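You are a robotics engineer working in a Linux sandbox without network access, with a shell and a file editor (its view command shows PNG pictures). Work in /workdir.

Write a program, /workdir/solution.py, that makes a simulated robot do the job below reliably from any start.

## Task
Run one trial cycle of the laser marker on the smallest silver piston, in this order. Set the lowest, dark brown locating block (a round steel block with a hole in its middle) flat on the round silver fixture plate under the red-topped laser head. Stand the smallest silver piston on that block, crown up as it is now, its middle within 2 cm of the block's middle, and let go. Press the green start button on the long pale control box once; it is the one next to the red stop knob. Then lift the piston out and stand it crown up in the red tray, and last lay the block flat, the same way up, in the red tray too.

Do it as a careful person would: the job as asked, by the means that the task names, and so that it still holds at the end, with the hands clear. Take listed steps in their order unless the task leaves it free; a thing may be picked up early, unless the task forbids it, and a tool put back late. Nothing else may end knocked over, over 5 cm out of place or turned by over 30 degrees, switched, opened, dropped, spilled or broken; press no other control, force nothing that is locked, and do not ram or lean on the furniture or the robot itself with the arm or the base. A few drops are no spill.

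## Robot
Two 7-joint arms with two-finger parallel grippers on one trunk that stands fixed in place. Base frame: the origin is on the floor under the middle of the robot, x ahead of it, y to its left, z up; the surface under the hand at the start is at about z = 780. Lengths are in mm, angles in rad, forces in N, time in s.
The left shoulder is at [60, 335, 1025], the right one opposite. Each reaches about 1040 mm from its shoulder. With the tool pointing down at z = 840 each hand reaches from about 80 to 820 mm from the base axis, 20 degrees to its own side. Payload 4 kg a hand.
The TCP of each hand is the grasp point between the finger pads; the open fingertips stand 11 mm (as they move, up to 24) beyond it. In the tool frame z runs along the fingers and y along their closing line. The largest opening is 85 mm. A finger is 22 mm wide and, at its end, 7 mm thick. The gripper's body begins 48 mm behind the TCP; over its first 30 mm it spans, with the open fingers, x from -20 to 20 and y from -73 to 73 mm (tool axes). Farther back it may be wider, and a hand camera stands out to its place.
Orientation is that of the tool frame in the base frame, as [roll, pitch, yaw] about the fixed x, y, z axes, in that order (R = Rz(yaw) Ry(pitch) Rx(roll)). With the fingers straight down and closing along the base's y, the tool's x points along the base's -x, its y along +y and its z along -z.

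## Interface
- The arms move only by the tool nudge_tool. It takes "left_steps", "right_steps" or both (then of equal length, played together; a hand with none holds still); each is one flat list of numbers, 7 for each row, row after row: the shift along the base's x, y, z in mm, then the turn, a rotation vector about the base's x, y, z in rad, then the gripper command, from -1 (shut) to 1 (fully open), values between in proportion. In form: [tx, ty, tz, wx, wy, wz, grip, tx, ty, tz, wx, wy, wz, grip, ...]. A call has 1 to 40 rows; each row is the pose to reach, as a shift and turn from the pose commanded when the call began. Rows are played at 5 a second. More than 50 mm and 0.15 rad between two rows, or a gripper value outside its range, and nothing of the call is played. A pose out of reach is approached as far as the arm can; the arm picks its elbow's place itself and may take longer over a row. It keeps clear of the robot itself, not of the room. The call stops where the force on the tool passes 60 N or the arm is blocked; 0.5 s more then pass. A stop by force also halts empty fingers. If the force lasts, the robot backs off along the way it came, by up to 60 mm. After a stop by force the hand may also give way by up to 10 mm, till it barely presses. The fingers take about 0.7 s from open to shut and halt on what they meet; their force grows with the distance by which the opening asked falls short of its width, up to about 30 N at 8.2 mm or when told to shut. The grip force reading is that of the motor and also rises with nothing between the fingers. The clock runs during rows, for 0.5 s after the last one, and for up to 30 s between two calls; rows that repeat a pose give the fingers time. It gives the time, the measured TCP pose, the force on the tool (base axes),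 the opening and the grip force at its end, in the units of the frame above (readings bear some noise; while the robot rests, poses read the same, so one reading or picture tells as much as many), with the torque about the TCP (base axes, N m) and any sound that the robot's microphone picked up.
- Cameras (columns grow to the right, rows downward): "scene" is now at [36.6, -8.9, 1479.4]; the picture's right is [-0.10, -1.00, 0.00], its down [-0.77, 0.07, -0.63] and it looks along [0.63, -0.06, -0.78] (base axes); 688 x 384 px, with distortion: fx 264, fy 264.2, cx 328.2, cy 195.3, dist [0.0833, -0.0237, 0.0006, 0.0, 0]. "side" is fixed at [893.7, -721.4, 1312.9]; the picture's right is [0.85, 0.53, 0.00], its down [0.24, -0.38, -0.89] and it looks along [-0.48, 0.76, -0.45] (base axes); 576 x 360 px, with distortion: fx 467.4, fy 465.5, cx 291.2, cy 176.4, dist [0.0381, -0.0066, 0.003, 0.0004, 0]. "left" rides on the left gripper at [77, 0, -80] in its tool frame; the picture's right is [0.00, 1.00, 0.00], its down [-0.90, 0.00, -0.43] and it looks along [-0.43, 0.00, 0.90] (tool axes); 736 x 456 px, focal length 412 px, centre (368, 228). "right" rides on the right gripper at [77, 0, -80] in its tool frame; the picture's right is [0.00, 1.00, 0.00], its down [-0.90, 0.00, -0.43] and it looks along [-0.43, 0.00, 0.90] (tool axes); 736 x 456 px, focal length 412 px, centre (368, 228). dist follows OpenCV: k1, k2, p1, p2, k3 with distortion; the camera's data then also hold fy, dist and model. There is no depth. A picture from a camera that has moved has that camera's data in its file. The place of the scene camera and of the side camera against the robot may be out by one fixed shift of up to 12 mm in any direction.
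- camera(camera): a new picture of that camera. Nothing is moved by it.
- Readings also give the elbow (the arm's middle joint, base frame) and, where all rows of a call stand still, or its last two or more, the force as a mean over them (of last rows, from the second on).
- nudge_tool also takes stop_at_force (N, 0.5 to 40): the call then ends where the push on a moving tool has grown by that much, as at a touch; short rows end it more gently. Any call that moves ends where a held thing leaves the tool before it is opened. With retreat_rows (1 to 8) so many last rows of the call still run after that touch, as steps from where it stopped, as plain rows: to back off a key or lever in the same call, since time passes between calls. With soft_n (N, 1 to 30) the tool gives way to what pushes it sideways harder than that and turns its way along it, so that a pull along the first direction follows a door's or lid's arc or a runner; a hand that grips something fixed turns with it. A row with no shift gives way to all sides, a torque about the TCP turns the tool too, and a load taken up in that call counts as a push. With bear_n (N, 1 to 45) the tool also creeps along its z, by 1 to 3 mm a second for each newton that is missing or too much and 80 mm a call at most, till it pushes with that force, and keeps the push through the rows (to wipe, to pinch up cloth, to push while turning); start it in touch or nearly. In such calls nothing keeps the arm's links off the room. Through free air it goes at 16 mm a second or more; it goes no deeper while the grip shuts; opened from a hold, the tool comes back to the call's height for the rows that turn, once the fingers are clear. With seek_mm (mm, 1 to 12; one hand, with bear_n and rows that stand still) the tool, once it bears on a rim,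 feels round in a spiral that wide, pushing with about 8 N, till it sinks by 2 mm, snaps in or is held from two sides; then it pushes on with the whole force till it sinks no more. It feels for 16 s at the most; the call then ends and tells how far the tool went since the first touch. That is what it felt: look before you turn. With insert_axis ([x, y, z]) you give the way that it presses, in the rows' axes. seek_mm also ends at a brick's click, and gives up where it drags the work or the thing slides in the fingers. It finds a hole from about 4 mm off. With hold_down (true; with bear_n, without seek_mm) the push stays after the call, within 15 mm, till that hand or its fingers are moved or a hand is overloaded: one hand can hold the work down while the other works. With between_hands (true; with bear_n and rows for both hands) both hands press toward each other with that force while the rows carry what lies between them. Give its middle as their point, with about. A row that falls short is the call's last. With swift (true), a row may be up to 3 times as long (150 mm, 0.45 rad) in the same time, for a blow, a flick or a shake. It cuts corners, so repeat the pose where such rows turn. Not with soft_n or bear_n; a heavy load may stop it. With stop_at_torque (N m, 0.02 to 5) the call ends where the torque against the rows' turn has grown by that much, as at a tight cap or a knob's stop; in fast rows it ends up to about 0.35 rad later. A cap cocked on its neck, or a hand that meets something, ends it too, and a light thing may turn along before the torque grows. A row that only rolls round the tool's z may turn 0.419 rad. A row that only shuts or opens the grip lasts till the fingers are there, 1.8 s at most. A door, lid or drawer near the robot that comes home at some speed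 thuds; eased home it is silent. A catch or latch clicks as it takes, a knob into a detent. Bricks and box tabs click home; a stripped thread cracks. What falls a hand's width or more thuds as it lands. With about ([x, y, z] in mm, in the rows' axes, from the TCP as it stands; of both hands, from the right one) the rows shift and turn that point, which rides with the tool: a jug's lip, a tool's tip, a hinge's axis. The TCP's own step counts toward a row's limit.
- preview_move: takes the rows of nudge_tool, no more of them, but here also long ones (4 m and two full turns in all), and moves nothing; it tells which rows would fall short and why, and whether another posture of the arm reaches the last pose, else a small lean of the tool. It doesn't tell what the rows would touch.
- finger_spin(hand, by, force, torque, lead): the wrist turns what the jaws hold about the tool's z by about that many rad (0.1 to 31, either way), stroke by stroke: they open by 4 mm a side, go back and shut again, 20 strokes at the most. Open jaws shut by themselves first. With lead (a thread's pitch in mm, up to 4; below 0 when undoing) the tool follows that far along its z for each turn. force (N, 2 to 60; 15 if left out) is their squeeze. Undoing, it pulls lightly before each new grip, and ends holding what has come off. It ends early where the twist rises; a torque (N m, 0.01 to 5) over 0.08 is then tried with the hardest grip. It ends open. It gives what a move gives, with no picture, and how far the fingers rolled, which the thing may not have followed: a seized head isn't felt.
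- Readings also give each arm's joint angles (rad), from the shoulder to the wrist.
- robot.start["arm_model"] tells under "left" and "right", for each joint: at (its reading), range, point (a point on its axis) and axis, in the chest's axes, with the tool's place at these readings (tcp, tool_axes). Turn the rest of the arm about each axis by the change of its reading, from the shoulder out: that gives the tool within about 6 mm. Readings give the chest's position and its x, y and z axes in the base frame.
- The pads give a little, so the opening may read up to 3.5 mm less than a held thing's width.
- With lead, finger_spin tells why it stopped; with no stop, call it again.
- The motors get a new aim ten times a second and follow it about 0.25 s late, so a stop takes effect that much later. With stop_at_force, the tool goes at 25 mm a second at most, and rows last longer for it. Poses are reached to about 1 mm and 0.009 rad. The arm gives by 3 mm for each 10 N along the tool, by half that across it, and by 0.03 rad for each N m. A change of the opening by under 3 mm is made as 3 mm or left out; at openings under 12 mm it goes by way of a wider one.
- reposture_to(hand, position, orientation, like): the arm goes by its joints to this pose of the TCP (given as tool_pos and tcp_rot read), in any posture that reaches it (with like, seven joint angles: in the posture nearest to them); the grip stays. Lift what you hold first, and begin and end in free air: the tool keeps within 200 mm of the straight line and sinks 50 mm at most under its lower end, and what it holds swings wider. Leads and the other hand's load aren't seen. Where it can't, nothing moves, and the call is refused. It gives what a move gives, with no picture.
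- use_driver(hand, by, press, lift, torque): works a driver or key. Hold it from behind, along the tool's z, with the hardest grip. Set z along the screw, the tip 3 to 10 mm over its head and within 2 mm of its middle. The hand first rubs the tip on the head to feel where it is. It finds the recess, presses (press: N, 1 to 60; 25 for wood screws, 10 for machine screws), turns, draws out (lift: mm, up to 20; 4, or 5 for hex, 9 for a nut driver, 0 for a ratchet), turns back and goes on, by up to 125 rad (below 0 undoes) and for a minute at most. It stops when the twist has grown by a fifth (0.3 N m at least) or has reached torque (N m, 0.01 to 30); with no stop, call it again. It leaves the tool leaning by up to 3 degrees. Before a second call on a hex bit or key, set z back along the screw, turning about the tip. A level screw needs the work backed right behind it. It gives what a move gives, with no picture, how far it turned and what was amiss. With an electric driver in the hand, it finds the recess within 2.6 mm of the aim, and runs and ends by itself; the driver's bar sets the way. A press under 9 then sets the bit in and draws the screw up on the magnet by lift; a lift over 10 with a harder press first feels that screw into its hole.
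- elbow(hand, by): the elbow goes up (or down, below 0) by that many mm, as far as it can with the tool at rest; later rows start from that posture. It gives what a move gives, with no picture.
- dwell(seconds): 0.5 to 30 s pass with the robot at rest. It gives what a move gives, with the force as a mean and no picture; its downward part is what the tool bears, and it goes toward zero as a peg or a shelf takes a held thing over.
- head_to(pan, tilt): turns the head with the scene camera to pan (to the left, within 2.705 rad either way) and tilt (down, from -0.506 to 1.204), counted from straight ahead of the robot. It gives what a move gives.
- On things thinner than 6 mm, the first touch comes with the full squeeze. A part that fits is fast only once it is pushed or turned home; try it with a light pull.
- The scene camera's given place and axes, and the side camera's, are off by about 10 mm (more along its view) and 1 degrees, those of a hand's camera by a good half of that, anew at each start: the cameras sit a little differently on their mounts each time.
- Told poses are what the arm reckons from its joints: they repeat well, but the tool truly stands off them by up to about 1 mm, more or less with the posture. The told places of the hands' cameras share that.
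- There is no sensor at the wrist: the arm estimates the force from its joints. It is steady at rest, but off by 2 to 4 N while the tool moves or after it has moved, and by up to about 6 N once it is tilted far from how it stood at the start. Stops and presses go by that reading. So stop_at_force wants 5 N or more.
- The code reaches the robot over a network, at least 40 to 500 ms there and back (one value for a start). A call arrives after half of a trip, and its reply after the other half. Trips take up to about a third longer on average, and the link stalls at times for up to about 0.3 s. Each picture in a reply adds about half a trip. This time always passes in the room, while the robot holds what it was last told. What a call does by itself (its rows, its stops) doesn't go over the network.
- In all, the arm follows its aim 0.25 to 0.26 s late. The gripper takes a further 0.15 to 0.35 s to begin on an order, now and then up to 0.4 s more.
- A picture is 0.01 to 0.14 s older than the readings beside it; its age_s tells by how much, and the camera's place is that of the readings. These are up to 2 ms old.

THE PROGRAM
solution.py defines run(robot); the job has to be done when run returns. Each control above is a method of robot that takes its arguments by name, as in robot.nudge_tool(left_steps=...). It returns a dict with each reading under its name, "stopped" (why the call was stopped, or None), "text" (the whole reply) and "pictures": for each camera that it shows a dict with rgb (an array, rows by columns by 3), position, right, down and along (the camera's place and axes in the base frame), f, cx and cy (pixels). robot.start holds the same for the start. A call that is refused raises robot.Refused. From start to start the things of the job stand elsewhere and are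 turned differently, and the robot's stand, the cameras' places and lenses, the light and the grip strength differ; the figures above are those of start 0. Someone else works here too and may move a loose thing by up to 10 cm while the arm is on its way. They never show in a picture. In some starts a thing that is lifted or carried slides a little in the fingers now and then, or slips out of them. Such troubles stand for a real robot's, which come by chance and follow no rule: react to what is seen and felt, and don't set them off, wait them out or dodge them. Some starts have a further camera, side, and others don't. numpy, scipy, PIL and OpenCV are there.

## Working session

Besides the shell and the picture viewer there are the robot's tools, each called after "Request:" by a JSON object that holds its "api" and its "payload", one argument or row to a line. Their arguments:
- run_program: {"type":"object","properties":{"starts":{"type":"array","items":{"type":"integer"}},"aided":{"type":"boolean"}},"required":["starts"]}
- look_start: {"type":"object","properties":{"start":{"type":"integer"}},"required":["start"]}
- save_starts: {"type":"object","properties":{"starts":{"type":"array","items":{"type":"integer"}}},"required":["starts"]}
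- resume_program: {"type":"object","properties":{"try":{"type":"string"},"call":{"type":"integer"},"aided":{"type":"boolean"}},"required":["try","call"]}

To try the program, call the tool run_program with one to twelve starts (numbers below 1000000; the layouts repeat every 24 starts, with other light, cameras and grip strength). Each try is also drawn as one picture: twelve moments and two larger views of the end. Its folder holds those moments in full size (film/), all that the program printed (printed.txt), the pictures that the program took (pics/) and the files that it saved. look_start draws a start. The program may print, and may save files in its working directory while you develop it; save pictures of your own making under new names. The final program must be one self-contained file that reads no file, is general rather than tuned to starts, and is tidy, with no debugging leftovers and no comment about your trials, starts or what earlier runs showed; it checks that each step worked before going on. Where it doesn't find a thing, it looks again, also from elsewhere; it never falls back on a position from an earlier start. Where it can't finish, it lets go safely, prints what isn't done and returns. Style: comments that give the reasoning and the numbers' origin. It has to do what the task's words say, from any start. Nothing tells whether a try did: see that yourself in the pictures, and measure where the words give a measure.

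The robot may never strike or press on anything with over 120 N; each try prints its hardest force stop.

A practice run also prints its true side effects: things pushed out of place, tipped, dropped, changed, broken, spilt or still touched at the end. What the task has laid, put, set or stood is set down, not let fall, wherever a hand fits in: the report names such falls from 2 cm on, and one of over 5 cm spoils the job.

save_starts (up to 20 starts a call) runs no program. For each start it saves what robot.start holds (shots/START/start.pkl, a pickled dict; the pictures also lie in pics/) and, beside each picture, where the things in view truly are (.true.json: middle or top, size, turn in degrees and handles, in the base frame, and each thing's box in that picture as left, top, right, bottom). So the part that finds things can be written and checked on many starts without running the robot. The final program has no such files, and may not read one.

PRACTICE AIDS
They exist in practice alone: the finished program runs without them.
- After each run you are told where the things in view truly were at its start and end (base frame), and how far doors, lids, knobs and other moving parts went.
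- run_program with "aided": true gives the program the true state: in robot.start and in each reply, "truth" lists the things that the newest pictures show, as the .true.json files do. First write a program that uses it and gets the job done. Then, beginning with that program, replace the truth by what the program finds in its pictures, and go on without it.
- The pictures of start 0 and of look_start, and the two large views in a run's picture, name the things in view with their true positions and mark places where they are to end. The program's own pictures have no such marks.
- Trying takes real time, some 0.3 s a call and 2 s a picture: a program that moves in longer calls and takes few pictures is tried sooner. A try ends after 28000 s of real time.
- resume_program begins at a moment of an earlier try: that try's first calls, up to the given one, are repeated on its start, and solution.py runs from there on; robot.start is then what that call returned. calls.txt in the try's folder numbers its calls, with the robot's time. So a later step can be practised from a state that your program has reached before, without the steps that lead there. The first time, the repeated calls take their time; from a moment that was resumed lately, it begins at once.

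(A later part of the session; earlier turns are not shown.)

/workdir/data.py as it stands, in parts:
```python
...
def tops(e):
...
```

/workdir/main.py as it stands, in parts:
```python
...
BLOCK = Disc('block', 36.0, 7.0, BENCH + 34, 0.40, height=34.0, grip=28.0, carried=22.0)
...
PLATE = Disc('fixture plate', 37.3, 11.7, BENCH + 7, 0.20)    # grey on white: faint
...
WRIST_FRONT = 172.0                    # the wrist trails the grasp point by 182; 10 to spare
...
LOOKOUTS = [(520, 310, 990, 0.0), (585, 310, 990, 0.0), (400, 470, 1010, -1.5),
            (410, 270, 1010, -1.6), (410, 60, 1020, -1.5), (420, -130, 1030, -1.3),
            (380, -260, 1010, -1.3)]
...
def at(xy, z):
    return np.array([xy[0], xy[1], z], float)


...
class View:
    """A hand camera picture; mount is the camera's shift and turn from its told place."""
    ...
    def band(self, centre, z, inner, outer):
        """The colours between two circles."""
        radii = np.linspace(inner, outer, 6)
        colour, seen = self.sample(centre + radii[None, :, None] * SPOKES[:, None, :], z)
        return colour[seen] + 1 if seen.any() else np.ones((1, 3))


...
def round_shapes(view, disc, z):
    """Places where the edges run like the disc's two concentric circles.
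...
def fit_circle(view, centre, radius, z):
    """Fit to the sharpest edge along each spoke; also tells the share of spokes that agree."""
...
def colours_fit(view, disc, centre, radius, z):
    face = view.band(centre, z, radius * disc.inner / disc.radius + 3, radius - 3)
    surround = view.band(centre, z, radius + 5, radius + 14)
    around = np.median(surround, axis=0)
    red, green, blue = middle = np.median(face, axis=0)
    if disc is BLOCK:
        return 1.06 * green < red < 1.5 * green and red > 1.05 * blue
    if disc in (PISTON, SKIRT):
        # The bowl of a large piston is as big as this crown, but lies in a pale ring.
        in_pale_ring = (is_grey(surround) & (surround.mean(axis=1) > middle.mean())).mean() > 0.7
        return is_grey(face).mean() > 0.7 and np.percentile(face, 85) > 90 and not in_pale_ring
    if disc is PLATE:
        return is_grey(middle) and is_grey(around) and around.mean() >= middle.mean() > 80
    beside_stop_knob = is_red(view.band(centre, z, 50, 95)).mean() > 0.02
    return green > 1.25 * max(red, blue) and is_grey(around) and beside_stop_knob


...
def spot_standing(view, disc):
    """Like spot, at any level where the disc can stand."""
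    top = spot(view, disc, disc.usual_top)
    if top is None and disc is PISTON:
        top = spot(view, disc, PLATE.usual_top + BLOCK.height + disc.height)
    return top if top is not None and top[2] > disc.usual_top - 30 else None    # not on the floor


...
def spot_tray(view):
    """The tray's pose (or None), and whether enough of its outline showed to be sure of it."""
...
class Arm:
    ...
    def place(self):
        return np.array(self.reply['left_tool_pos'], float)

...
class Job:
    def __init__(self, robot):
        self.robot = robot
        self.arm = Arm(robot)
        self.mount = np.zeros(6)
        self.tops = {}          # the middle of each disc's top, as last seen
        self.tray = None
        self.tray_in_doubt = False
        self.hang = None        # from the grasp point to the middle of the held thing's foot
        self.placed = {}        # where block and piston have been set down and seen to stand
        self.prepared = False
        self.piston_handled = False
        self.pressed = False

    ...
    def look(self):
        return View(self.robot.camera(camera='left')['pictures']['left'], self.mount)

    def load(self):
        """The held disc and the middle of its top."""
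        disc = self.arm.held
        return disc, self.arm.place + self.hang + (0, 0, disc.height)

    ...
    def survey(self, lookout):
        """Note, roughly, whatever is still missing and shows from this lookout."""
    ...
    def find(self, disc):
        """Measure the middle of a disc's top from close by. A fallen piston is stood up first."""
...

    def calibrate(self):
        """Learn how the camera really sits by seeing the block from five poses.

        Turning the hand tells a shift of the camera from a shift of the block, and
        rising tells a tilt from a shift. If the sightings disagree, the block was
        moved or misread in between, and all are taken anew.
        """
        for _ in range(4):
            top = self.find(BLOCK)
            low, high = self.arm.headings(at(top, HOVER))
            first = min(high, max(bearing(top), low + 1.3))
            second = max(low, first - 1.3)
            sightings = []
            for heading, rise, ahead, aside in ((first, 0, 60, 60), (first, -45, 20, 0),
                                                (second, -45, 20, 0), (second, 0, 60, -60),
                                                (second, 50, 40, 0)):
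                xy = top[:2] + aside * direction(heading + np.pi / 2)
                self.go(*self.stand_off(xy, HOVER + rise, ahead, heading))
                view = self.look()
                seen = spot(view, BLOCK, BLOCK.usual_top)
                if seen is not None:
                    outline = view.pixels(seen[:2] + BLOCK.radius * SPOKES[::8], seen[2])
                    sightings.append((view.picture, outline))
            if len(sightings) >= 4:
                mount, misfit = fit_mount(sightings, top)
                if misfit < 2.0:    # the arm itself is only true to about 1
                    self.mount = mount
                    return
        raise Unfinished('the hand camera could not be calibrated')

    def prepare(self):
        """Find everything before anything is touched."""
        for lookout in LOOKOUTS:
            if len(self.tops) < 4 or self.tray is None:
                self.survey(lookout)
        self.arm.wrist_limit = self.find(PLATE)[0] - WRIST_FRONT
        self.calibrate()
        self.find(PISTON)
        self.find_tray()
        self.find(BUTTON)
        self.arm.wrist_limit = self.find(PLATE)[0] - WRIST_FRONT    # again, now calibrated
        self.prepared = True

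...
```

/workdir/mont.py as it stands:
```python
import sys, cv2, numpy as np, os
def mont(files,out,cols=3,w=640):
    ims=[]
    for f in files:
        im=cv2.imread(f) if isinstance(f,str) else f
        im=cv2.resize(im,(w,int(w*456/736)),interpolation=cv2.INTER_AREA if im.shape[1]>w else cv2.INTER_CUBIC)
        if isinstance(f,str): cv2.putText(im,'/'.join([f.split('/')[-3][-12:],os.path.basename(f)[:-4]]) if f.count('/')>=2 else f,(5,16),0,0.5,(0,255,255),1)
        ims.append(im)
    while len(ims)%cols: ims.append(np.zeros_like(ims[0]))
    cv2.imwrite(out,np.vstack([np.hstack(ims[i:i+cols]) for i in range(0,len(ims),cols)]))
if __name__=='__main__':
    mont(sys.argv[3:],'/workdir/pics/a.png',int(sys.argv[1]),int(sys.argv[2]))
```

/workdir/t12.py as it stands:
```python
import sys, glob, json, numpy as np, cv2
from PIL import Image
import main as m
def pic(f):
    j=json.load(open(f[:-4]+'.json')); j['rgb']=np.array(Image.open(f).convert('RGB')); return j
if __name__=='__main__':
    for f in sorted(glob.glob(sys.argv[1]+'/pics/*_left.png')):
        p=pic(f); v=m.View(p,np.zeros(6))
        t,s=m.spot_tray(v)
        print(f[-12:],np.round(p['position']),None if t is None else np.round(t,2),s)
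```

View /workdir/pics/a.png

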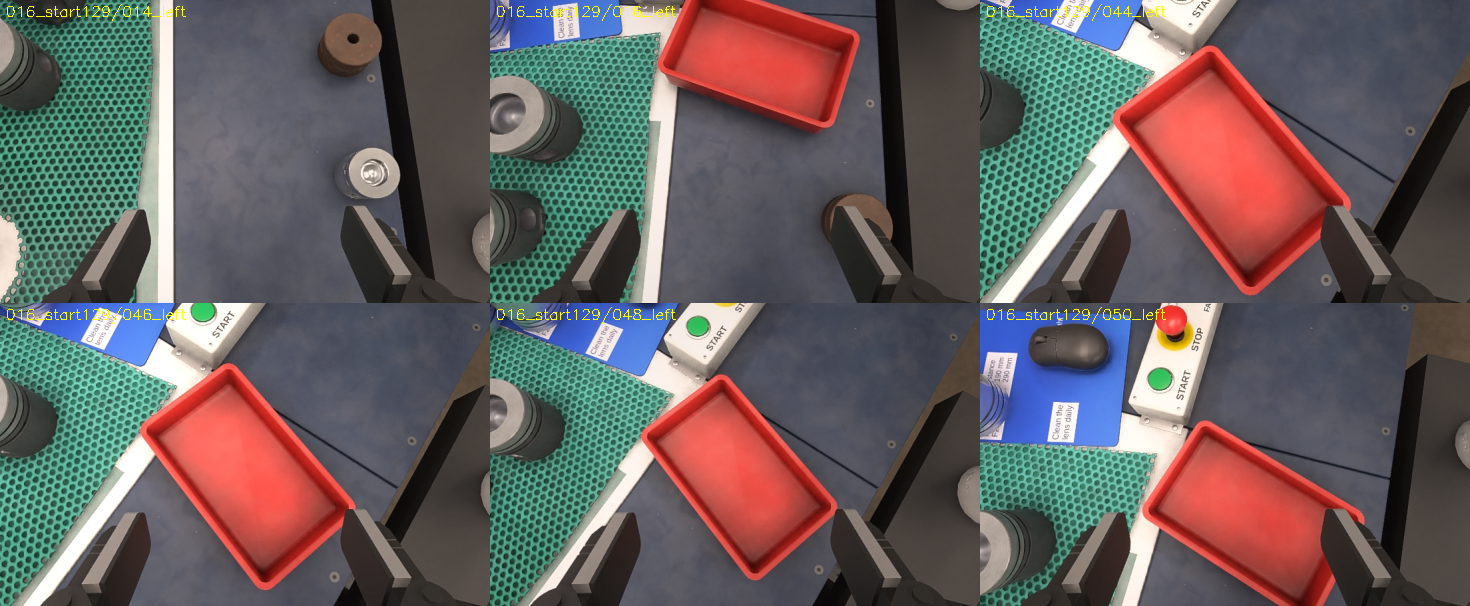

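```bash
cd /workdir && cat > t13.py <<'EOF'
import sys, glob, numpy as np
import main as m
from t12 import pic
for f in sorted(glob.glob(sys.argv[1]+'/pics/*_left.png'))[:int(sys.argv[2])]:
    p=pic(f); v=m.View(p,np.zeros(6))
    print(f[-12:],np.round(p['position']),{d.name:np.round(t,1).tolist() for d in (m.BLOCK,m.PISTON,m.PLATE,m.BUTTON) if (t:=m.spot_standing(v,d)) is not None})
EOF
python t13.py runs/016_start129 17; python mont.py 3 490 runs/016_start129/pics/0{05,08,23,25,27,30,32,39,41}_left.png
```

```text
000_left.png [ 330.  217. 1244.] {'fixture plate': [737.5, 303.2, 787.0]}
005_left.png [ 534.  305. 1102.] {'block': [731.0, 310.9, 799.1], 'fixture plate': [739.5, 311.1, 787.0]}
008_left.png [ 601.  311. 1101.] {'block': [734.4, 310.4, 797.4], 'fixture plate': [739.0, 310.4, 787.0]}
011_left.png [ 402.  456. 1121.] {'piston': [270.7, 227.9, 822.9], 'fixture plate': [741.1, 314.0, 787.0]}
014_left.png [ 410.  254. 1121.] {'block': [268.8, 59.2, 809.2], 'piston': [266.7, 227.7, 820.2]}
016_left.png [ 411.   46. 1132.] {}
020_left.png [ 424. -143. 1140.] {'start button': [540.1, -269.8, 832.1]}
023_left.png [ 625.  312. 1076.] {'fixture plate': [738.5, 312.1, 787.0]}
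025_left.png [ 624.  311. 1077.] {'fixture plate': [738.9, 310.4, 787.0]}
027_left.png [ 623.  311. 1127.] {'block': [735.6, 310.6, 798.4], 'fixture plate': [739.4, 310.5, 787.0]}
030_left.png [ 624.  366. 1050.] {'block': [737.3, 312.6, 790.9], 'fixture plate': [739.1, 311.7, 787.0]}
032_left.png [ 624.  312. 1007.] {'block': [737.3, 308.6, 789.8], 'fixture plate': [738.8, 308.5, 787.0]}
034_left.png [ 624.  309. 1006.] {'block': [735.2, 309.6, 792.3], 'fixture plate': [739.6, 308.1, 787.0]}
036_left.png [ 624.  255. 1051.] {'block': [734.5, 307.4, 793.9], 'fixture plate': [737.4, 308.8, 787.0]}
039_left.png [ 623.  312. 1101.] {'block': [735.7, 310.6, 796.4], 'fixture plate': [739.2, 310.6, 787.0]}
041_left.png [ 275.  243. 1051.] {'block': [268.6, 59.7, 806.7], 'piston': [267.5, 230.2, 819.8]}
044_left.png [ 369. -105. 1092.] {}
```

View /workdir/pics/a.png

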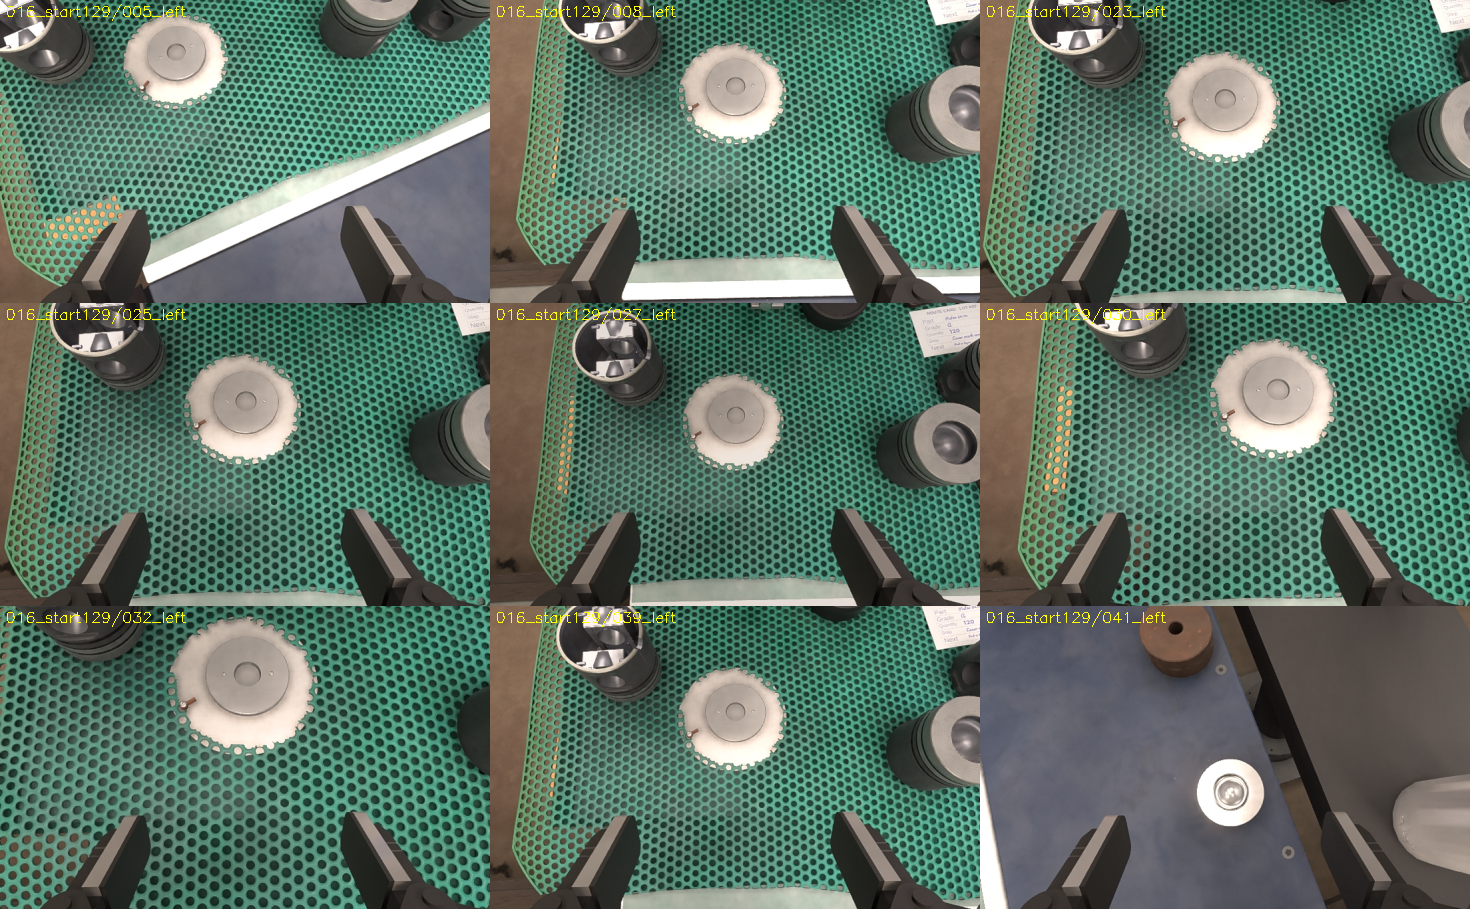

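```bash
cd /workdir && ls shots | tr '\n' ' '; echo; ls runs | wc -l; ls runs | tr '\n' ' '; nproc; cat feat4.py | head -60; cat shots/1/pics/*left.true.json | head -c 1500
```

```text
0 1 10 11 12 13 14 15 16 17 18 19 2 20 21 22 23 3 4 5 6 7 8 9 
78
003_start0 004_start0 004_start21 005_start1 005_start10 005_start11 005_start12 005_start2 005_start3 005_start4 005_start5 005_start6 005_start7 005_start8 005_start9 006_start3 007_start3 008_start24 008_start25 008_start26 008_start3 009_start27 009_start28 009_start29 009_start3 010_start30 010_start31 010_start32 010_start33 010_start34 010_start35 010_start36 010_start37 011_start34 011_start38 011_start39 011_start40 011_start41 011_start42 012_start43 012_start44 012_start45 012_start46 013_start46 013_start47 013_start48 014_start101 014_start102 014_start103 014_start104 014_start105 014_start106 014_start107 014_start108 014_start109 014_start110 014_start111 014_start112 015_start107 015_start113 015_start114 015_start115 015_start116 015_start117 015_start118 015_start119 016_start120 016_start121 016_start122 016_start123 016_start124 016_start125 016_start126 016_start127 016_start128 016_start129 016_start130 016_start131 2
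from gal import *
def ok(r):
    g=r['ring'][1]+1; o=r['out'][1]+1; k=r['k']
    neutral=lambda c:c.max()<1.25*c.min()
    if k=='block': return 1.06<g[0]/g[1]<1.5 and g[0]>1.05*g[2] and g[1]<160
    if k=='piston': return neutral(g) and r['ring'][2].mean()>100
    if k=='plate': return neutral(g) and neutral(o) and g.mean()>90 and o.mean()>=g.mean()
    if k=='button': return g[1]>1.3*max(g[0],g[2]) and neutral(o) and o.mean()>g.mean()
C=[]
for k in ('block','piston','plate','button'):
    T=[r for r in R if r['k']==k and r['true'] and not (k=='block' and 'small' in r['tag'] and r['tag'].startswith(('let go','lifted','placed','fix','over s')))]; Fa=[r for r in R if r['k']==k and r['true'] is not None and not r['true'] and ok(r)]
    print(k,len(T),'fail colour',[(r['run'],r['i'],r['tag'][:9]) for r in T if not ok(r)],'false',len(Fa))
    C+=[crop(r,f"F {k[:2]} {r['s']:.2f} {r['so']:.2f} {r['sh']:.2f} q{r['q']:.2f}") for r in sorted(Fa,key=lambda r:-r['s'])[:10 if k!='piston' else 20]]
    C+=[crop(r,f"T {k[:2]} {r['s']:.2f} {r['so']:.2f} {r['sh']:.2f} q{r['q']:.2f}") for r in sorted([r for r in T if r['vis']>.75 and not r['tag'].startswith('in tray low')],key=lambda r:r['s'])[:10 if k in('piston','block') else 5]]
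sheet(C)
{"time_s": 0.0, "things": [{"name": "low dark locating block", "centre": [259.0, 177.0, 797.0], "size": [72.0, 72.0, 34.0], "yaw": 59.0, "tilt": 0, "foot_top_z": [780.0, 814.0], "box": [249, 0, 320, 18]}, {"name": "marking fixture", "top": [741.0, 356.0, 781.0], "size": [92.0, 92.0], "yaw": -90.0}, {"name": "small silver piston", "centre": [481.0, 447.0, 804.0], "size": [56.0, 56.0, 48.0], "yaw": 48.0, "tilt": 0, "foot_top_z": [780.0, 828.0], "box": [519, 185, 590, 252]}, {"name": "green start button", "centre": [538.0, -225.0, 826.0], "handles": [[538.0, -225.0, 830.0]], "moves": "slides", "axis": [0.0, 0.0, -1.0], "now": -0.0, "shut_open": [0.0, 2.0]}, {"name": "reject tray", "top": [276.0, -103.0, 784.0], "size": [212.0, 122.0], "yaw": 99.0}, {"name": "red reject tray", "centre": [276.0, -103.0, 802.0], "size": [220.0, 130.0, 45.0], "yaw": 99.0, "tilt": 0, "foot_top_z": [780.0, 825.0], "box": [0, 0, 114, 71]}, {"name": "dark piston", "centre": [684.0, 134.0, 822.0], "size": [86.0, 86.0, 76.0], "yaw": -75.0, "tilt": 0, "foot_top_z": [784.0, 860.0], "box": [226, 325, 309, 422]}, {"name": "red stop knob", "centre": [538.0, -291.0, 852.0], "handles": [[538.0, -291.0, 855.0]], "moves": "slides", "axis": [0.0, 0.0, -1.0], "now": 0.0, "shut_open": [0.0, 7.0]}]}
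```

```bash
cd /workdir && cat > t14.py <<'EOF'
import sys, glob, pickle, numpy as np, os
import main as m
from t12 import pic
from multiprocessing import Pool
def one(f):
    p=pic(f); v=m.View(p,np.zeros(6)); out=[]
    for disc in (m.BLOCK,m.PLATE):
        z=disc.usual_top
        for c,r,s in m.round_shapes(v,disc,z):
            c,r,sh=m.fit_circle(v,c,r,z)
            if s*sh<disc.least_score*0.6: continue
            nearer=1.0 if disc is m.PLATE else disc.radius/r
            top=v.place+(m.at(c,z)-v.place)*nearer
            face=v.band(c,z,r*disc.inner/disc.radius+3,r-3); sur=v.band(c,z,r+5,r+14)
            hole=v.band(c,z,0,4)
            out.append(dict(f=f,k=disc.name,top=top,s=s*sh,face=np.median(face,0),sur=np.median(sur,0),hole=np.median(hole,0),ok=m.colours_fit(v,disc,c,r,z),cam=v.place))
    return out
if __name__=='__main__':
    F=[]
    for d in sorted(glob.glob('runs/0*')):
        fs=sorted(glob.glob(d+'/pics/*_left.png'))
        F+=fs[:16]+fs[16::4]
    print(len(F))
    with Pool(2) as P: R=sum(P.map(one,F,20),[])
    pickle.dump(R,open('feat14.pkl','wb'))
EOF
export OMP_NUM_THREADS=1 OPENBLAS_NUM_THREADS=1; time python t14.py
```

```text
2851
real	5m19.804s
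user	10m18.709s
sys	0m4.695s
```

```bash
cd /workdir && cat > t15.py <<'EOF'
import pickle, numpy as np, collections
R=pickle.load(open('feat14.pkl','rb'))
runs=collections.defaultdict(list)
for r in R: runs[r['f'].split('/')[1]].append(r)
rows=[]
for n,L in runs.items():
    P=[r for r in L if r['k']=='fixture plate' and r['ok'] and r['s']>.2 and r['top'][0]>700]
    if not P: print('noplate',n); continue
    pl=np.median([r['top'] for r in P],0)
    pf=np.median([r['face'] for r in P],0); ps=np.median([r['sur'] for r in P],0)
    B=[r for r in L if r['k']=='block' and r['ok'] and r['s']>.5 and (np.hypot(*(r['top']-pl)[:2])>30 or r['top'][2]>808)]
    bf=np.array([r['face'] for r in B])
    if not len(B): print('noblock',n); continue
    rg=bf[:,0]/bf[:,1]; rb=bf[:,0]/bf[:,2]
    hole=np.array([r['hole'].mean()/r['face'].mean() for r in B])
    rows.append((pf[0]/pf[1],f"{n:14s} plate {pf.round()} rg {pf[0]/pf[1]:.3f} rb {pf[0]/pf[2]:.3f} hole {np.median([r['hole'].mean()/r['face'].mean() for r in P]):.2f}| block n{len(B):3d} g {bf[:,1].min():.0f}-{bf[:,1].max():.0f} rg {rg.min():.2f} {np.median(rg):.2f} {rg.max():.2f} rb {rb.min():.2f} {np.median(rb):.2f} hole {np.median(hole):.2f} {hole.max():.2f}"))
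for _,s in sorted(rows): print(s)
EOF
python t15.py
```

```text
noplate 007_start3
005_start1     plate [133. 144. 160.] rg 0.920 rb 0.832 hole 0.97| block n  9 g 54-99 rg 1.11 1.13 1.14 rb 1.12 1.16 hole 0.19 0.25
011_start38    plate [127. 136. 139.] rg 0.932 rb 0.915 hole 0.99| block n 13 g 54-105 rg 1.11 1.14 1.16 rb 1.22 1.28 hole 0.17 0.42
005_start6     plate [159. 169. 177.] rg 0.943 rb 0.900 hole 1.00| block n 12 g 64-115 rg 1.13 1.14 1.17 rb 1.21 1.23 hole 0.27 0.54
016_start126   plate [173. 181. 186.] rg 0.953 rb 0.928 hole 1.00| block n 14 g 77-112 rg 1.15 1.16 1.18 rb 1.27 1.28 hole 0.21 0.43
014_start103   plate [132. 138. 140.] rg 0.954 rb 0.945 hole 0.98| block n 14 g 59-89 rg 1.15 1.18 1.19 rb 1.27 1.33 hole 0.18 0.40
014_start110   plate [129. 135. 137.] rg 0.955 rb 0.944 hole 1.00| block n 13 g 54-95 rg 1.14 1.17 1.18 rb 1.26 1.31 hole 0.22 0.36
016_start120   plate [143. 149. 157.] rg 0.959 rb 0.909 hole 0.99| block n 17 g 58-111 rg 1.15 1.17 1.19 rb 1.23 1.28 hole 0.22 0.91
015_start114   plate [151. 157. 167.] rg 0.960 rb 0.905 hole 0.97| block n 15 g 60-103 rg 1.15 1.17 1.19 rb 1.22 1.25 hole 0.12 0.29
010_start36    plate [155. 161. 159.] rg 0.962 rb 0.976 hole 0.99| block n 16 g 67-119 rg 1.17 1.18 1.18 rb 1.33 1.35 hole 0.18 0.37
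016_start124   plate [172. 179. 181.] rg 0.963 rb 0.949 hole 0.98| block n 19 g 71-125 rg 1.15 1.17 1.18 rb 1.25 1.30 hole 0.20 0.89
011_start41    plate [142. 148. 162.] rg 0.963 rb 0.880 hole 0.97| block n 15 g 52-102 rg 1.17 1.18 1.19 rb 1.21 1.23 hole 0.18 0.36
005_start5     plate [160. 166. 166.] rg 0.964 rb 0.960 hole 0.96| block n 12 g 65-111 rg 1.15 1.18 1.20 rb 1.29 1.34 hole 0.18 0.44
014_start101   plate [154. 159. 166.] rg 0.964 rb 0.927 hole 0.97| block n 15 g 61-103 rg 1.17 1.19 1.21 rb 1.26 1.32 hole 0.19 0.30
011_start42    plate [165. 171. 178.] rg 0.964 rb 0.925 hole 0.99| block n 14 g 75-108 rg 1.16 1.18 1.19 rb 1.25 1.28 hole 0.17 0.37
010_start30    plate [143. 148. 155.] rg 0.966 rb 0.919 hole 1.00| block n 13 g 60-95 rg 1.17 1.18 1.20 rb 1.26 1.29 hole 0.23 0.39
016_start131   plate [187. 193. 196.] rg 0.967 rb 0.956 hole 0.98| block n 16 g 71-115 rg 1.16 1.18 1.20 rb 1.31 1.34 hole 0.26 0.68
012_start44    plate [174. 179. 180.] rg 0.971 rb 0.963 hole 0.96| block n 16 g 85-117 rg 1.14 1.17 1.19 rb 1.26 1.31 hole 0.20 0.39
010_start31    plate [156. 160. 158.] rg 0.972 rb 0.985 hole 1.01| block n 14 g 62-106 rg 1.16 1.19 1.21 rb 1.34 1.38 hole 0.20 0.35
009_start29    plate [152. 156. 160.] rg 0.973 rb 0.951 hole 0.98| block n 14 g 53-113 rg 1.17 1.20 1.22 rb 1.29 1.36 hole 0.17 0.28
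011_start39    plate [152. 156. 163.] rg 0.973 rb 0.931 hole 0.99| block n 14 g 69-116 rg 1.16 1.18 1.21 rb 1.23 1.28 hole 0.24 0.41
008_start25    plate [143. 147. 152.] rg 0.973 rb 0.939 hole 0.99| block n 11 g 58-104 rg 1.18 1.19 1.21 rb 1.26 1.30 hole 0.23 0.38
005_start11    plate [130. 133. 140.] rg 0.974 rb 0.924 hole 1.00| block n 15 g 49-111 rg 1.15 1.19 1.21 rb 1.20 1.28 hole 0.18 0.41
015_start107   plate [199. 204. 220.] rg 0.975 rb 0.903 hole 1.00| block n 13 g 84-131 rg 1.18 1.19 1.19 rb 1.23 1.24 hole 0.24 0.35
014_start107   plate [201. 206. 223.] rg 0.975 rb 0.901 hole 0.99| block n  8 g 111-131 rg 1.18 1.19 1.19 rb 1.24 1.25 hole 0.24 0.35
008_start24    plate [174. 179. 180.] rg 0.976 rb 0.969 hole 0.97| block n 11 g 75-121 rg 1.17 1.19 1.20 rb 1.29 1.34 hole 0.23 0.48
014_start108   plate [137. 141. 144.] rg 0.976 rb 0.952 hole 0.98| block n 14 g 50-88 rg 1.19 1.20 1.23 rb 1.32 1.35 hole 0.16 0.43
005_start8     plate [152. 156. 159.] rg 0.976 rb 0.956 hole 0.96| block n 12 g 59-100 rg 1.17 1.18 1.24 rb 1.28 1.30 hole 0.19 0.52
004_start21    plate [164. 167. 164.] rg 0.978 rb 0.996 hole 1.00| block n  8 g 62-96 rg 1.18 1.19 1.21 rb 1.34 1.36 hole 0.21 0.34
015_start116   plate [147. 150. 145.] rg 0.980 rb 1.013 hole 0.99| block n 17 g 62-107 rg 1.17 1.20 1.22 rb 1.34 1.41 hole 0.25 0.92
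014_start102   plate [157. 161. 171.] rg 0.980 rb 0.921 hole 0.98| block n 14 g 67-107 rg 1.19 1.20 1.21 rb 1.25 1.26 hole 0.36 0.58
016_start128   plate [153. 156. 160.] rg 0.981 rb 0.959 hole 0.98| block n 15 g 65-109 rg 1.18 1.20 1.21 rb 1.29 1.32 hole 0.18 0.41
014_start109   plate [151. 154. 159.] rg 0.982 rb 0.952 hole 0.96| block n 14 g 65-103 rg 1.19 1.20 1.21 rb 1.31 1.32 hole 0.22 0.43
016_start122   plate [168. 171. 178.] rg 0.982 rb 0.943 hole 0.99| block n 18 g 66-130 rg 1.17 1.19 1.22 rb 1.26 1.30 hole 0.21 0.66
009_start28    plate [167. 170. 171.] rg 0.983 rb 0.975 hole 1.00| block n 16 g 73-135 rg 1.18 1.20 1.21 rb 1.31 1.35 hole 0.21 0.38
005_start10    plate [150. 152. 153.] rg 0.983 rb 0.979 hole 1.00| block n 12 g 54-100 rg 1.17 1.19 1.22 rb 1.33 1.34 hole 0.24 0.41
014_start106   plate [147. 149. 155.] rg 0.986 rb 0.952 hole 0.98| block n 16 g 65-98 rg 1.19 1.21 1.23 rb 1.28 1.32 hole 0.23 0.44
005_start9     plate [161. 163. 164.] rg 0.988 rb 0.978 hole 0.96| block n 10 g 63-102 rg 1.18 1.20 1.23 rb 1.31 1.35 hole 0.18 0.33
008_start26    plate [157. 159. 161.] rg 0.991 rb 0.977 hole 0.99| block n 12 g 65-138 rg 1.17 1.21 1.23 rb 1.30 1.36 hole 0.20 0.48
016_start130   plate [165. 167. 179.] rg 0.992 rb 0.924 hole 0.96| block n 22 g 63-118 rg 1.19 1.21 1.23 rb 1.24 1.27 hole 0.27 0.98
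010_start32    plate [153. 154. 151.] rg 0.992 rb 1.014 hole 1.00| block n 14 g 63-102 rg 1.21 1.21 1.23 rb 1.39 1.42 hole 0.16 0.38
014_start105   plate [165. 166. 165.] rg 0.994 rb 1.002 hole 0.96| block n 13 g 68-113 rg 1.20 1.22 1.22 rb 1.38 1.41 hole 0.18 0.45
015_start115   plate [164. 165. 169.] rg 0.994 rb 0.968 hole 0.98| block n 12 g 74-126 rg 1.20 1.22 1.23 rb 1.32 1.36 hole 0.18 0.29
015_start119   plate [165. 166. 164.] rg 0.995 rb 1.006 hole 0.98| block n 16 g 69-104 rg 1.20 1.21 1.23 rb 1.36 1.41 hole 0.21 0.35
005_start4     plate [182. 183. 180.] rg 0.996 rb 1.015 hole 1.00| block n  9 g 74-133 rg 1.18 1.21 1.23 rb 1.37 1.41 hole 0.21 0.38
016_start123   plate [176. 176. 171.] rg 0.996 rb 1.025 hole 0.99| block n 19 g 74-115 rg 1.18 1.21 1.23 rb 1.35 1.42 hole 0.29 0.93
016_start121   plate [166. 167. 164.] rg 0.996 rb 1.009 hole 0.96| block n 19 g 65-118 rg 1.20 1.23 1.25 rb 1.36 1.42 hole 0.20 1.21
010_start33    plate [147. 148. 151.] rg 0.996 rb 0.972 hole 0.96| block n 16 g 54-93 rg 1.20 1.22 1.23 rb 1.32 1.36 hole 0.15 0.40
003_start0     plate [164. 164. 161.] rg 0.997 rb 1.013 hole 0.95| block n  4 g 85-98 rg 1.22 1.22 1.23 rb 1.41 1.42 hole 0.29 0.29
010_start37    plate [165. 165. 158.] rg 0.997 rb 1.045 hole 1.00| block n 13 g 70-120 rg 1.21 1.22 1.23 rb 1.45 1.48 hole 0.20 0.48
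012_start43    plate [143. 143. 148.] rg 0.999 rb 0.969 hole 0.97| block n 14 g 58-96 rg 1.22 1.23 1.25 rb 1.32 1.35 hole 0.15 0.37
004_start0     plate [179. 179. 175.] rg 1.000 rb 1.020 hole 0.99| block n 12 g 72-109 rg 1.20 1.21 1.23 rb 1.35 1.39 hole 0.20 0.32
005_start7     plate [163. 163. 162.] rg 1.002 rb 1.006 hole 0.97| block n 12 g 62-101 rg 1.19 1.22 1.24 rb 1.32 1.37 hole 0.20 0.31
013_start48    plate [152. 152. 146.] rg 1.003 rb 1.043 hole 0.97| block n 13 g 68-103 rg 1.22 1.23 1.25 rb 1.45 1.48 hole 0.20 0.28
015_start113   plate [180. 179. 178.] rg 1.004 rb 1.009 hole 0.97| block n 18 g 81-126 rg 1.19 1.22 1.23 rb 1.33 1.39 hole 0.20 0.53
012_start46    plate [149. 148. 147.] rg 1.005 rb 1.009 hole 1.01| block n 34 g 67-104 rg 1.20 1.23 1.24 rb 1.36 1.40 hole 0.31 0.35
005_start2     plate [157. 156. 157.] rg 1.005 rb 1.000 hole 1.02| block n 11 g 64-108 rg 1.20 1.22 1.23 rb 1.32 1.37 hole 0.12 0.24
016_start127   plate [146. 145. 139.] rg 1.008 rb 1.048 hole 0.98| block n 13 g 61-96 rg 1.20 1.24 1.25 rb 1.40 1.47 hole 0.21 0.32
013_start46    plate [152. 150. 150.] rg 1.008 rb 1.014 hole 1.00| block n 17 g 69-108 rg 1.21 1.23 1.25 rb 1.37 1.40 hole 0.23 0.36
011_start40    plate [220. 217. 209.] rg 1.011 rb 1.053 hole 0.98| block n 14 g 92-140 rg 1.22 1.23 1.25 rb 1.45 1.46 hole 0.22 0.40
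010_start35    plate [187. 184. 175.] rg 1.013 rb 1.064 hole 0.98| block n 13 g 74-119 rg 1.20 1.22 1.24 rb 1.38 1.43 hole 0.17 0.28
012_start45    plate [173. 171. 177.] rg 1.014 rb 0.978 hole 0.99| block n 17 g 62-112 rg 1.22 1.23 1.26 rb 1.31 1.35 hole 0.22 0.53
014_start112   plate [192. 188. 184.] rg 1.019 rb 1.041 hole 0.97| block n 13 g 76-124 rg 1.24 1.25 1.25 rb 1.45 1.48 hole 0.23 0.46
009_start27    plate [166. 163. 161.] rg 1.020 rb 1.027 hole 1.00| block n 13 g 63-101 rg 1.22 1.24 1.27 rb 1.38 1.44 hole 0.15 0.41
015_start117   plate [153. 149. 145.] rg 1.025 rb 1.053 hole 1.00| block n 11 g 67-108 rg 1.24 1.25 1.27 rb 1.44 1.48 hole 0.24 0.37
014_start111   plate [166. 161. 157.] rg 1.026 rb 1.057 hole 1.02| block n 17 g 67-112 rg 1.23 1.26 1.27 rb 1.42 1.47 hole 0.16 0.37
013_start47    plate [138. 133. 129.] rg 1.034 rb 1.065 hole 0.97| block n 17 g 55-105 rg 1.26 1.28 1.31 rb 1.48 1.51 hole 0.22 0.39
016_start125   plate [154. 148. 148.] rg 1.035 rb 1.040 hole 0.95| block n 18 g 58-94 rg 1.24 1.27 1.31 rb 1.43 1.48 hole 0.19 0.94
005_start12    plate [233. 225. 222.] rg 1.035 rb 1.048 hole 1.00| block n 12 g 83-166 rg 1.24 1.25 1.29 rb 1.40 1.42 hole 0.23 0.40
015_start118   plate [158. 152. 152.] rg 1.039 rb 1.036 hole 1.02| block n 19 g 64-101 rg 1.24 1.26 1.28 rb 1.39 1.42 hole 0.22 0.65
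006_start3     plate [175. 169. 158.] rg 1.040 rb 1.112 hole 1.03| block n  9 g 86-120 rg 1.27 1.28 1.30 rb 1.54 1.58 hole 0.26 0.35
005_start3     plate [174. 166. 154.] rg 1.051 rb 1.132 hole 1.00| block n 11 g 68-114 rg 1.26 1.27 1.30 rb 1.53 1.56 hole 0.18 0.45
009_start3     plate [191. 182. 169.] rg 1.054 rb 1.132 hole 0.99| block n 14 g 74-185 rg 1.06 1.28 1.30 rb 1.15 1.58 hole 0.23 0.94
008_start3     plate [192. 182. 169.] rg 1.054 rb 1.134 hole 1.00| block n 10 g 77-117 rg 1.27 1.28 1.31 rb 1.55 1.58 hole 0.24 0.37
014_start104   plate [169. 159. 150.] rg 1.063 rb 1.130 hole 1.01| block n 15 g 71-159 rg 1.07 1.32 1.33 rb 1.12 1.61 hole 0.21 1.33
010_start34    plate [189. 176. 164.] rg 1.075 rb 1.156 hole 0.98| block n 20 g 71-220 rg 1.07 1.32 1.34 rb 1.15 1.62 hole 0.33 1.24
011_start34    plate [190. 177. 164.] rg 1.076 rb 1.155 hole 0.98| block n 23 g 77-226 rg 1.06 1.32 1.34 rb 1.13 1.62 hole 0.32 1.32
016_start129   plate [174. 162. 152.] rg 1.077 rb 1.143 hole 1.00| block n  4 g 92-174 rg 1.09 1.33 1.33 rb 1.17 1.62 hole 0.18 1.21
```

```bash
cd /workdir && python - <<'EOF'
s=open('main.py').read()
def rep(a,b):
    global s
    assert s.count(a)==1,(s.count(a),a)
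    s=s.replace(a,b)
rep("""    if disc is BLOCK:
        return 1.06 * green < red < 1.5 * green and red > 1.05 * blue
""","""    if disc is BLOCK:    # halfway from grey to this brown, whose red is 1.22 times its green
        return 1.1 * max(green, blue) < red < 1.5 * green
""")
rep("""        self.mount = np.zeros(6)
        self.tops = {} ""","""        self.mount = np.zeros(6)
        self.gains = np.ones(3)
        self.tops = {} """)
rep("""        return View(self.robot.camera(camera='left')['pictures']['left'], self.mount)
""","""        picture = self.robot.camera(camera='left')['pictures']['left']
        balanced = np.clip(picture['rgb'] * self.gains + 0.5, 0, 255).astype(np.uint8)
        return View({**picture, 'rgb': balanced}, self.mount)
""")
rep('''    def calibrate(self):
        """Learn how''','''    def balance_colours(self):
        """Take out the camera's cast by the plate, which is plain grey.

        The plate is as large as the block, and a warm cast makes it look brown.
        So whatever else was noted before this does not count.
        """
        plate = self.find(PLATE)
        grey = np.median(self.look().band(plate[:2], plate[2], PLATE.inner + 3, PLATE.radius - 3), axis=0)
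        self.gains *= grey.mean() / grey
        self.tops = {PLATE: plate}

    def calibrate(self):
        """Learn how''')
rep("""        for lookout in LOOKOUTS:
            if len(self.tops) < 4 or self.tray is None:
                self.survey(lookout)
        self.arm.wrist_limit = self.find(PLATE)[0] - WRIST_FRONT
        self.calibrate()
""","""        self.balance_colours()
        for lookout in LOOKOUTS:
            if len(self.tops) < 4 or self.tray is None:
                self.survey(lookout)
        self.arm.wrist_limit = self.tops[PLATE][0] - WRIST_FRONT
        self.calibrate()
""")
open('main.py','w').write(s)
EOF
diff main_v4.py main.py
cat > t16.py <<'EOF'
import sys, glob, pickle, numpy as np
import main as m, main_v4 as o
from t12 import pic
from multiprocessing import Pool
def gains(fs):
    for f in fs[1:]:
        v=m.View(pic(f),np.zeros(6)); t=m.spot_standing(v,m.PLATE)
        if t is not None and v.place[0]>600:
            g=np.median(v.band(t[:2],t[2],m.PLATE.inner+3,m.PLATE.radius-3),axis=0); return g.mean()/g
def one(a):
    f,g=a
    p=pic(f); vo=o.View(p,np.zeros(6)); vn=m.View({**p,'rgb':np.clip(p['rgb']*g+.5,0,255).astype(np.uint8)},np.zeros(6)); out=[]
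    for k in ('BLOCK','PISTON','PLATE','BUTTON'):
        a=o.spot_standing(vo,getattr(o,k)); b=m.spot_standing(vn,getattr(m,k))
        if (a is None)!=(b is None) or (a is not None and np.abs(a-b).max()>2):
            out.append(f"{f} {k} old {None if a is None else a.round()} new {None if b is None else b.round()}")
    a=o.spot_tray(vo); b=m.spot_tray(vn)
    if a[1]!=b[1] or (a[1] and np.abs(a[0]-b[0]).max()>2): out.append(f"{f} tray {a} {b}")
    return out
if __name__=='__main__':
    A=[]
    for n in sys.argv[1:]:
        fs=sorted(glob.glob(f'runs/{n}/pics/*_left.png')); g=gains(fs); print(n,g,len(fs))
        A+=[(f,g) for f in fs[1:]]
    with Pool(2) as P:
        for r in P.imap(one,A,10):
            for l in r: print(l)
EOF
export OMP_NUM_THREADS=1 OPENBLAS_NUM_THREADS=1; time python t16.py 016_start129 014_start104 011_start34 011_start38 005_start1 016_start126 005_start12 011_start40
```

```text
206,207c206,207
<     if disc is BLOCK:
<         return 1.06 * green < red < 1.5 * green and red > 1.05 * blue
---
>     if disc is BLOCK:    # halfway from grey to this brown, whose red is 1.22 times its green
>         return 1.1 * max(green, blue) < red < 1.5 * green
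578a579
>         self.gains = np.ones(3)
660c661,663
<         return View(self.robot.camera(camera='left')['pictures']['left'], self.mount)
---
>         picture = self.robot.camera(camera='left')['pictures']['left']
>         balanced = np.clip(picture['rgb'] * self.gains + 0.5, 0, 255).astype(np.uint8)
>         return View({**picture, 'rgb': balanced}, self.mount)
750a754,764
>     def balance_colours(self):
>         """Take out the camera's cast by the plate, which is plain grey.
> 
>         The plate is as large as the block, and a warm cast makes it look brown.
>         So whatever else was noted before this does not count.
>         """
>         plate = self.find(PLATE)
>         grey = np.median(self.look().band(plate[:2], plate[2], PLATE.inner + 3, PLATE.radius - 3), axis=0)
>         self.gains *= grey.mean() / grey
>         self.tops = {PLATE: plate}
> 
782a797
>         self.balance_colours()
786c801
<         self.arm.wrist_limit = self.find(PLATE)[0] - WRIST_FRONT
---
>         self.arm.wrist_limit = self.tops[PLATE][0] - WRIST_FRONT
016_start129 [0.93460155 1.0056722  1.068758  ] 56
014_start104 [0.9443713 1.0040057 1.0581067] 94
011_start34 [0.93202895 1.0033523  1.0747916 ] 106
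011_start38 [1.0516336  0.98577213 0.966496  ] 92
005_start1 [1.0941311 1.0096712 0.9127323] 27
016_start126 [1.0372304  0.99512196 0.96993953] 98
005_start12 [0.9723509 1.0114675 1.0173953] 48
011_start40 [0.97919494 0.9904939  1.0318261 ] 94
Still running in the background as job /tmp/bash_jobs.1000/92225199cf14 (pid 6055).
```

```bash
tail -n +38 /tmp/bash_jobs.1000/92225199cf14/stdout | cut -c1-200; cat /tmp/bash_jobs.1000/92225199cf14/stderr
```

```text
016_start126 [1.0372304  0.99512196 0.96993953] 98
005_start12 [0.9723509 1.0114675 1.0173953] 48
011_start40 [0.97919494 0.9904939  1.0318261 ] 94
runs/016_start129/pics/005_left.png BLOCK old [731. 311. 799.] new None
runs/016_start129/pics/008_left.png BLOCK old [734. 310. 797.] new None
runs/016_start129/pics/027_left.png BLOCK old [736. 311. 798.] new None
runs/016_start129/pics/030_left.png BLOCK old [737. 313. 791.] new None
runs/016_start129/pics/032_left.png BLOCK old [737. 309. 790.] new None
runs/016_start129/pics/034_left.png BLOCK old [735. 310. 792.] new None
runs/016_start129/pics/036_left.png BLOCK old [735. 307. 794.] new None
runs/016_start129/pics/039_left.png BLOCK old [736. 311. 796.] new None
runs/016_start129/pics/064_left.png BUTTON old [ 542. -270.  826.] new [ 539. -267.  831.]
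runs/016_start129/pics/087_left.png tray (array([ 391.67575931, -139.94901027,    2.86585645]), np.True_) (array([ 391.65690144, -139.42058372,    2.86313266]), np.False_)
runs/016_start129/pics/116_left.png BLOCK old [732. 303. 800.] new None
runs/016_start129/pics/121_left.png BLOCK old [734. 311. 794.] new None
runs/016_start129/pics/123_left.png BLOCK old [735. 311. 797.] new None
runs/016_start129/pics/130_left.png BLOCK old [735. 319. 800.] new None
runs/014_start104/pics/005_left.png PLATE old [798. 254. 787.] new None
runs/014_start104/pics/081_left.png BLOCK old [775. 254. 809.] new None
runs/014_start104/pics/083_left.png BLOCK old [789. 254. 796.] new None
runs/014_start104/pics/114_left.png BLOCK old [451. 317. 804.] new None
runs/014_start104/pics/117_left.png BLOCK old [452. 319. 833.] new None
runs/014_start104/pics/124_left.png BLOCK old [647. 255. 832.] new None
runs/014_start104/pics/173_left.png BLOCK old [792. 254. 840.] new None
runs/014_start104/pics/194_left.png BLOCK old [568. 138. 832.] new None
runs/014_start104/pics/220_left.png PLATE old [532. -73. 787.] new None
runs/014_start104/pics/222_left.png PLATE old [533. -66. 787.] new None
runs/014_start104/pics/263_left.png BLOCK old [778. 254. 805.] new None
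runs/014_start104/pics/276_left.png BLOCK old [ 475. -239.  793.] new None
runs/014_start104/pics/278_left.png tray (array([ 519.96508555, -243.7651507 ,    2.5553432 ]), np.True_) (array([ 520.0835748 , -243.50700955,    2.5620958 ]), np.False_)
runs/011_start34/pics/023_left.png BLOCK old [729. 356. 812.] new None
runs/011_start34/pics/075_left.png BLOCK old [734. 358. 796.] new None
runs/011_start34/pics/077_left.png BLOCK old [733. 356. 801.] new None
runs/011_start34/pics/106_left.png BLOCK old [313. 374. 803.] new None
runs/011_start34/pics/110_left.png BLOCK old [314. 374. 834.] new None
runs/011_start34/pics/112_left.png BLOCK old [422. 369. 833.] new None
runs/011_start34/pics/116_left.png BLOCK old [590. 359. 832.] new None
runs/011_start34/pics/139_left.png BLOCK old [777. 359. 809.] new None
runs/011_start34/pics/166_left.png BLOCK old [738. 360. 838.] new None
runs/011_start34/pics/195_left.png BLOCK old None new [740. 358. 823.]
runs/011_start34/pics/247_left.png BLOCK old [460. 365. 802.] new None
runs/011_start34/pics/250_left.png BLOCK old [460. 364. 835.] new None
runs/011_start34/pics/252_left.png BLOCK old [418. 281. 832.] new None
runs/011_start34/pics/254_left.png BLOCK old [384. 210. 793.] new None
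runs/011_start34/pics/268_left.png BLOCK old [384. 210. 803.] new None
runs/011_start34/pics/272_left.png BLOCK old [384. 210. 833.] new None
runs/011_start34/pics/274_left.png BLOCK old [365. 170. 833.] new None
runs/011_start34/pics/276_left.png BLOCK old [347. 133. 794.] new None
runs/011_start34/pics/278_left.png BLOCK old [329.  97. 798.] new None
runs/011_start34/pics/292_left.png BLOCK old [330.  97. 803.] new None
runs/011_start34/pics/314_left.png BLOCK old [382. -88. 805.] new None
runs/011_start34/pics/357_left.png BLOCK old [726. 357. 800.] new None
runs/011_start34/pics/363_left.png tray (array([370.17659048,  -1.28369782,   2.83300467]), np.False_) (array([399.03225886, -58.38080493,   1.26383515]), np.True_)
runs/011_start34/pics/367_left.png tray (array([400.18774573, -57.01416953,   1.25437796]), np.True_) (array([400.28671447, -57.51287768,   1.25681752]), np.False_)
runs/011_start38/pics/024_left.png PLATE old [708. -27. 787.] new [708. -24. 787.]
runs/011_start38/pics/114_left.png PISTON old [412. 235. 854.] new [411. 234. 850.]
runs/011_start38/pics/119_left.png PISTON old [540. 304. 853.] new [540. 303. 848.]
runs/011_start38/pics/186_left.png PISTON old [583. 306. 854.] new [582. 304. 848.]
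runs/011_start38/pics/196_left.png PISTON old [446. -26. 849.] new [447. -26. 852.]
runs/011_start38/pics/209_left.png PLATE old [ 385. -211.  787.] new None
runs/011_start38/pics/211_left.png PLATE old [ 369. -250.  787.] new None
runs/011_start38/pics/226_left.png BUTTON old [ 533. -278.  833.] new [ 535. -277.  831.]
runs/016_start126/pics/134_left.png PLATE old [621. 267. 787.] new [618. 269. 787.]
runs/016_start126/pics/295_left.png tray (array([ 306.18322083, -428.74043839,    2.75954197]), np.False_) (array([ 306.71434378, -427.91425783,    2.74798025]), np.True_)
runs/011_start40/pics/133_left.png PISTON old [700. 262. 874.] new None
runs/011_start40/pics/216_left.png PISTON old [ 366. -222.  876.] new None

real	12m1.539s
user	23m15.553s
sys	0m24.334s
```

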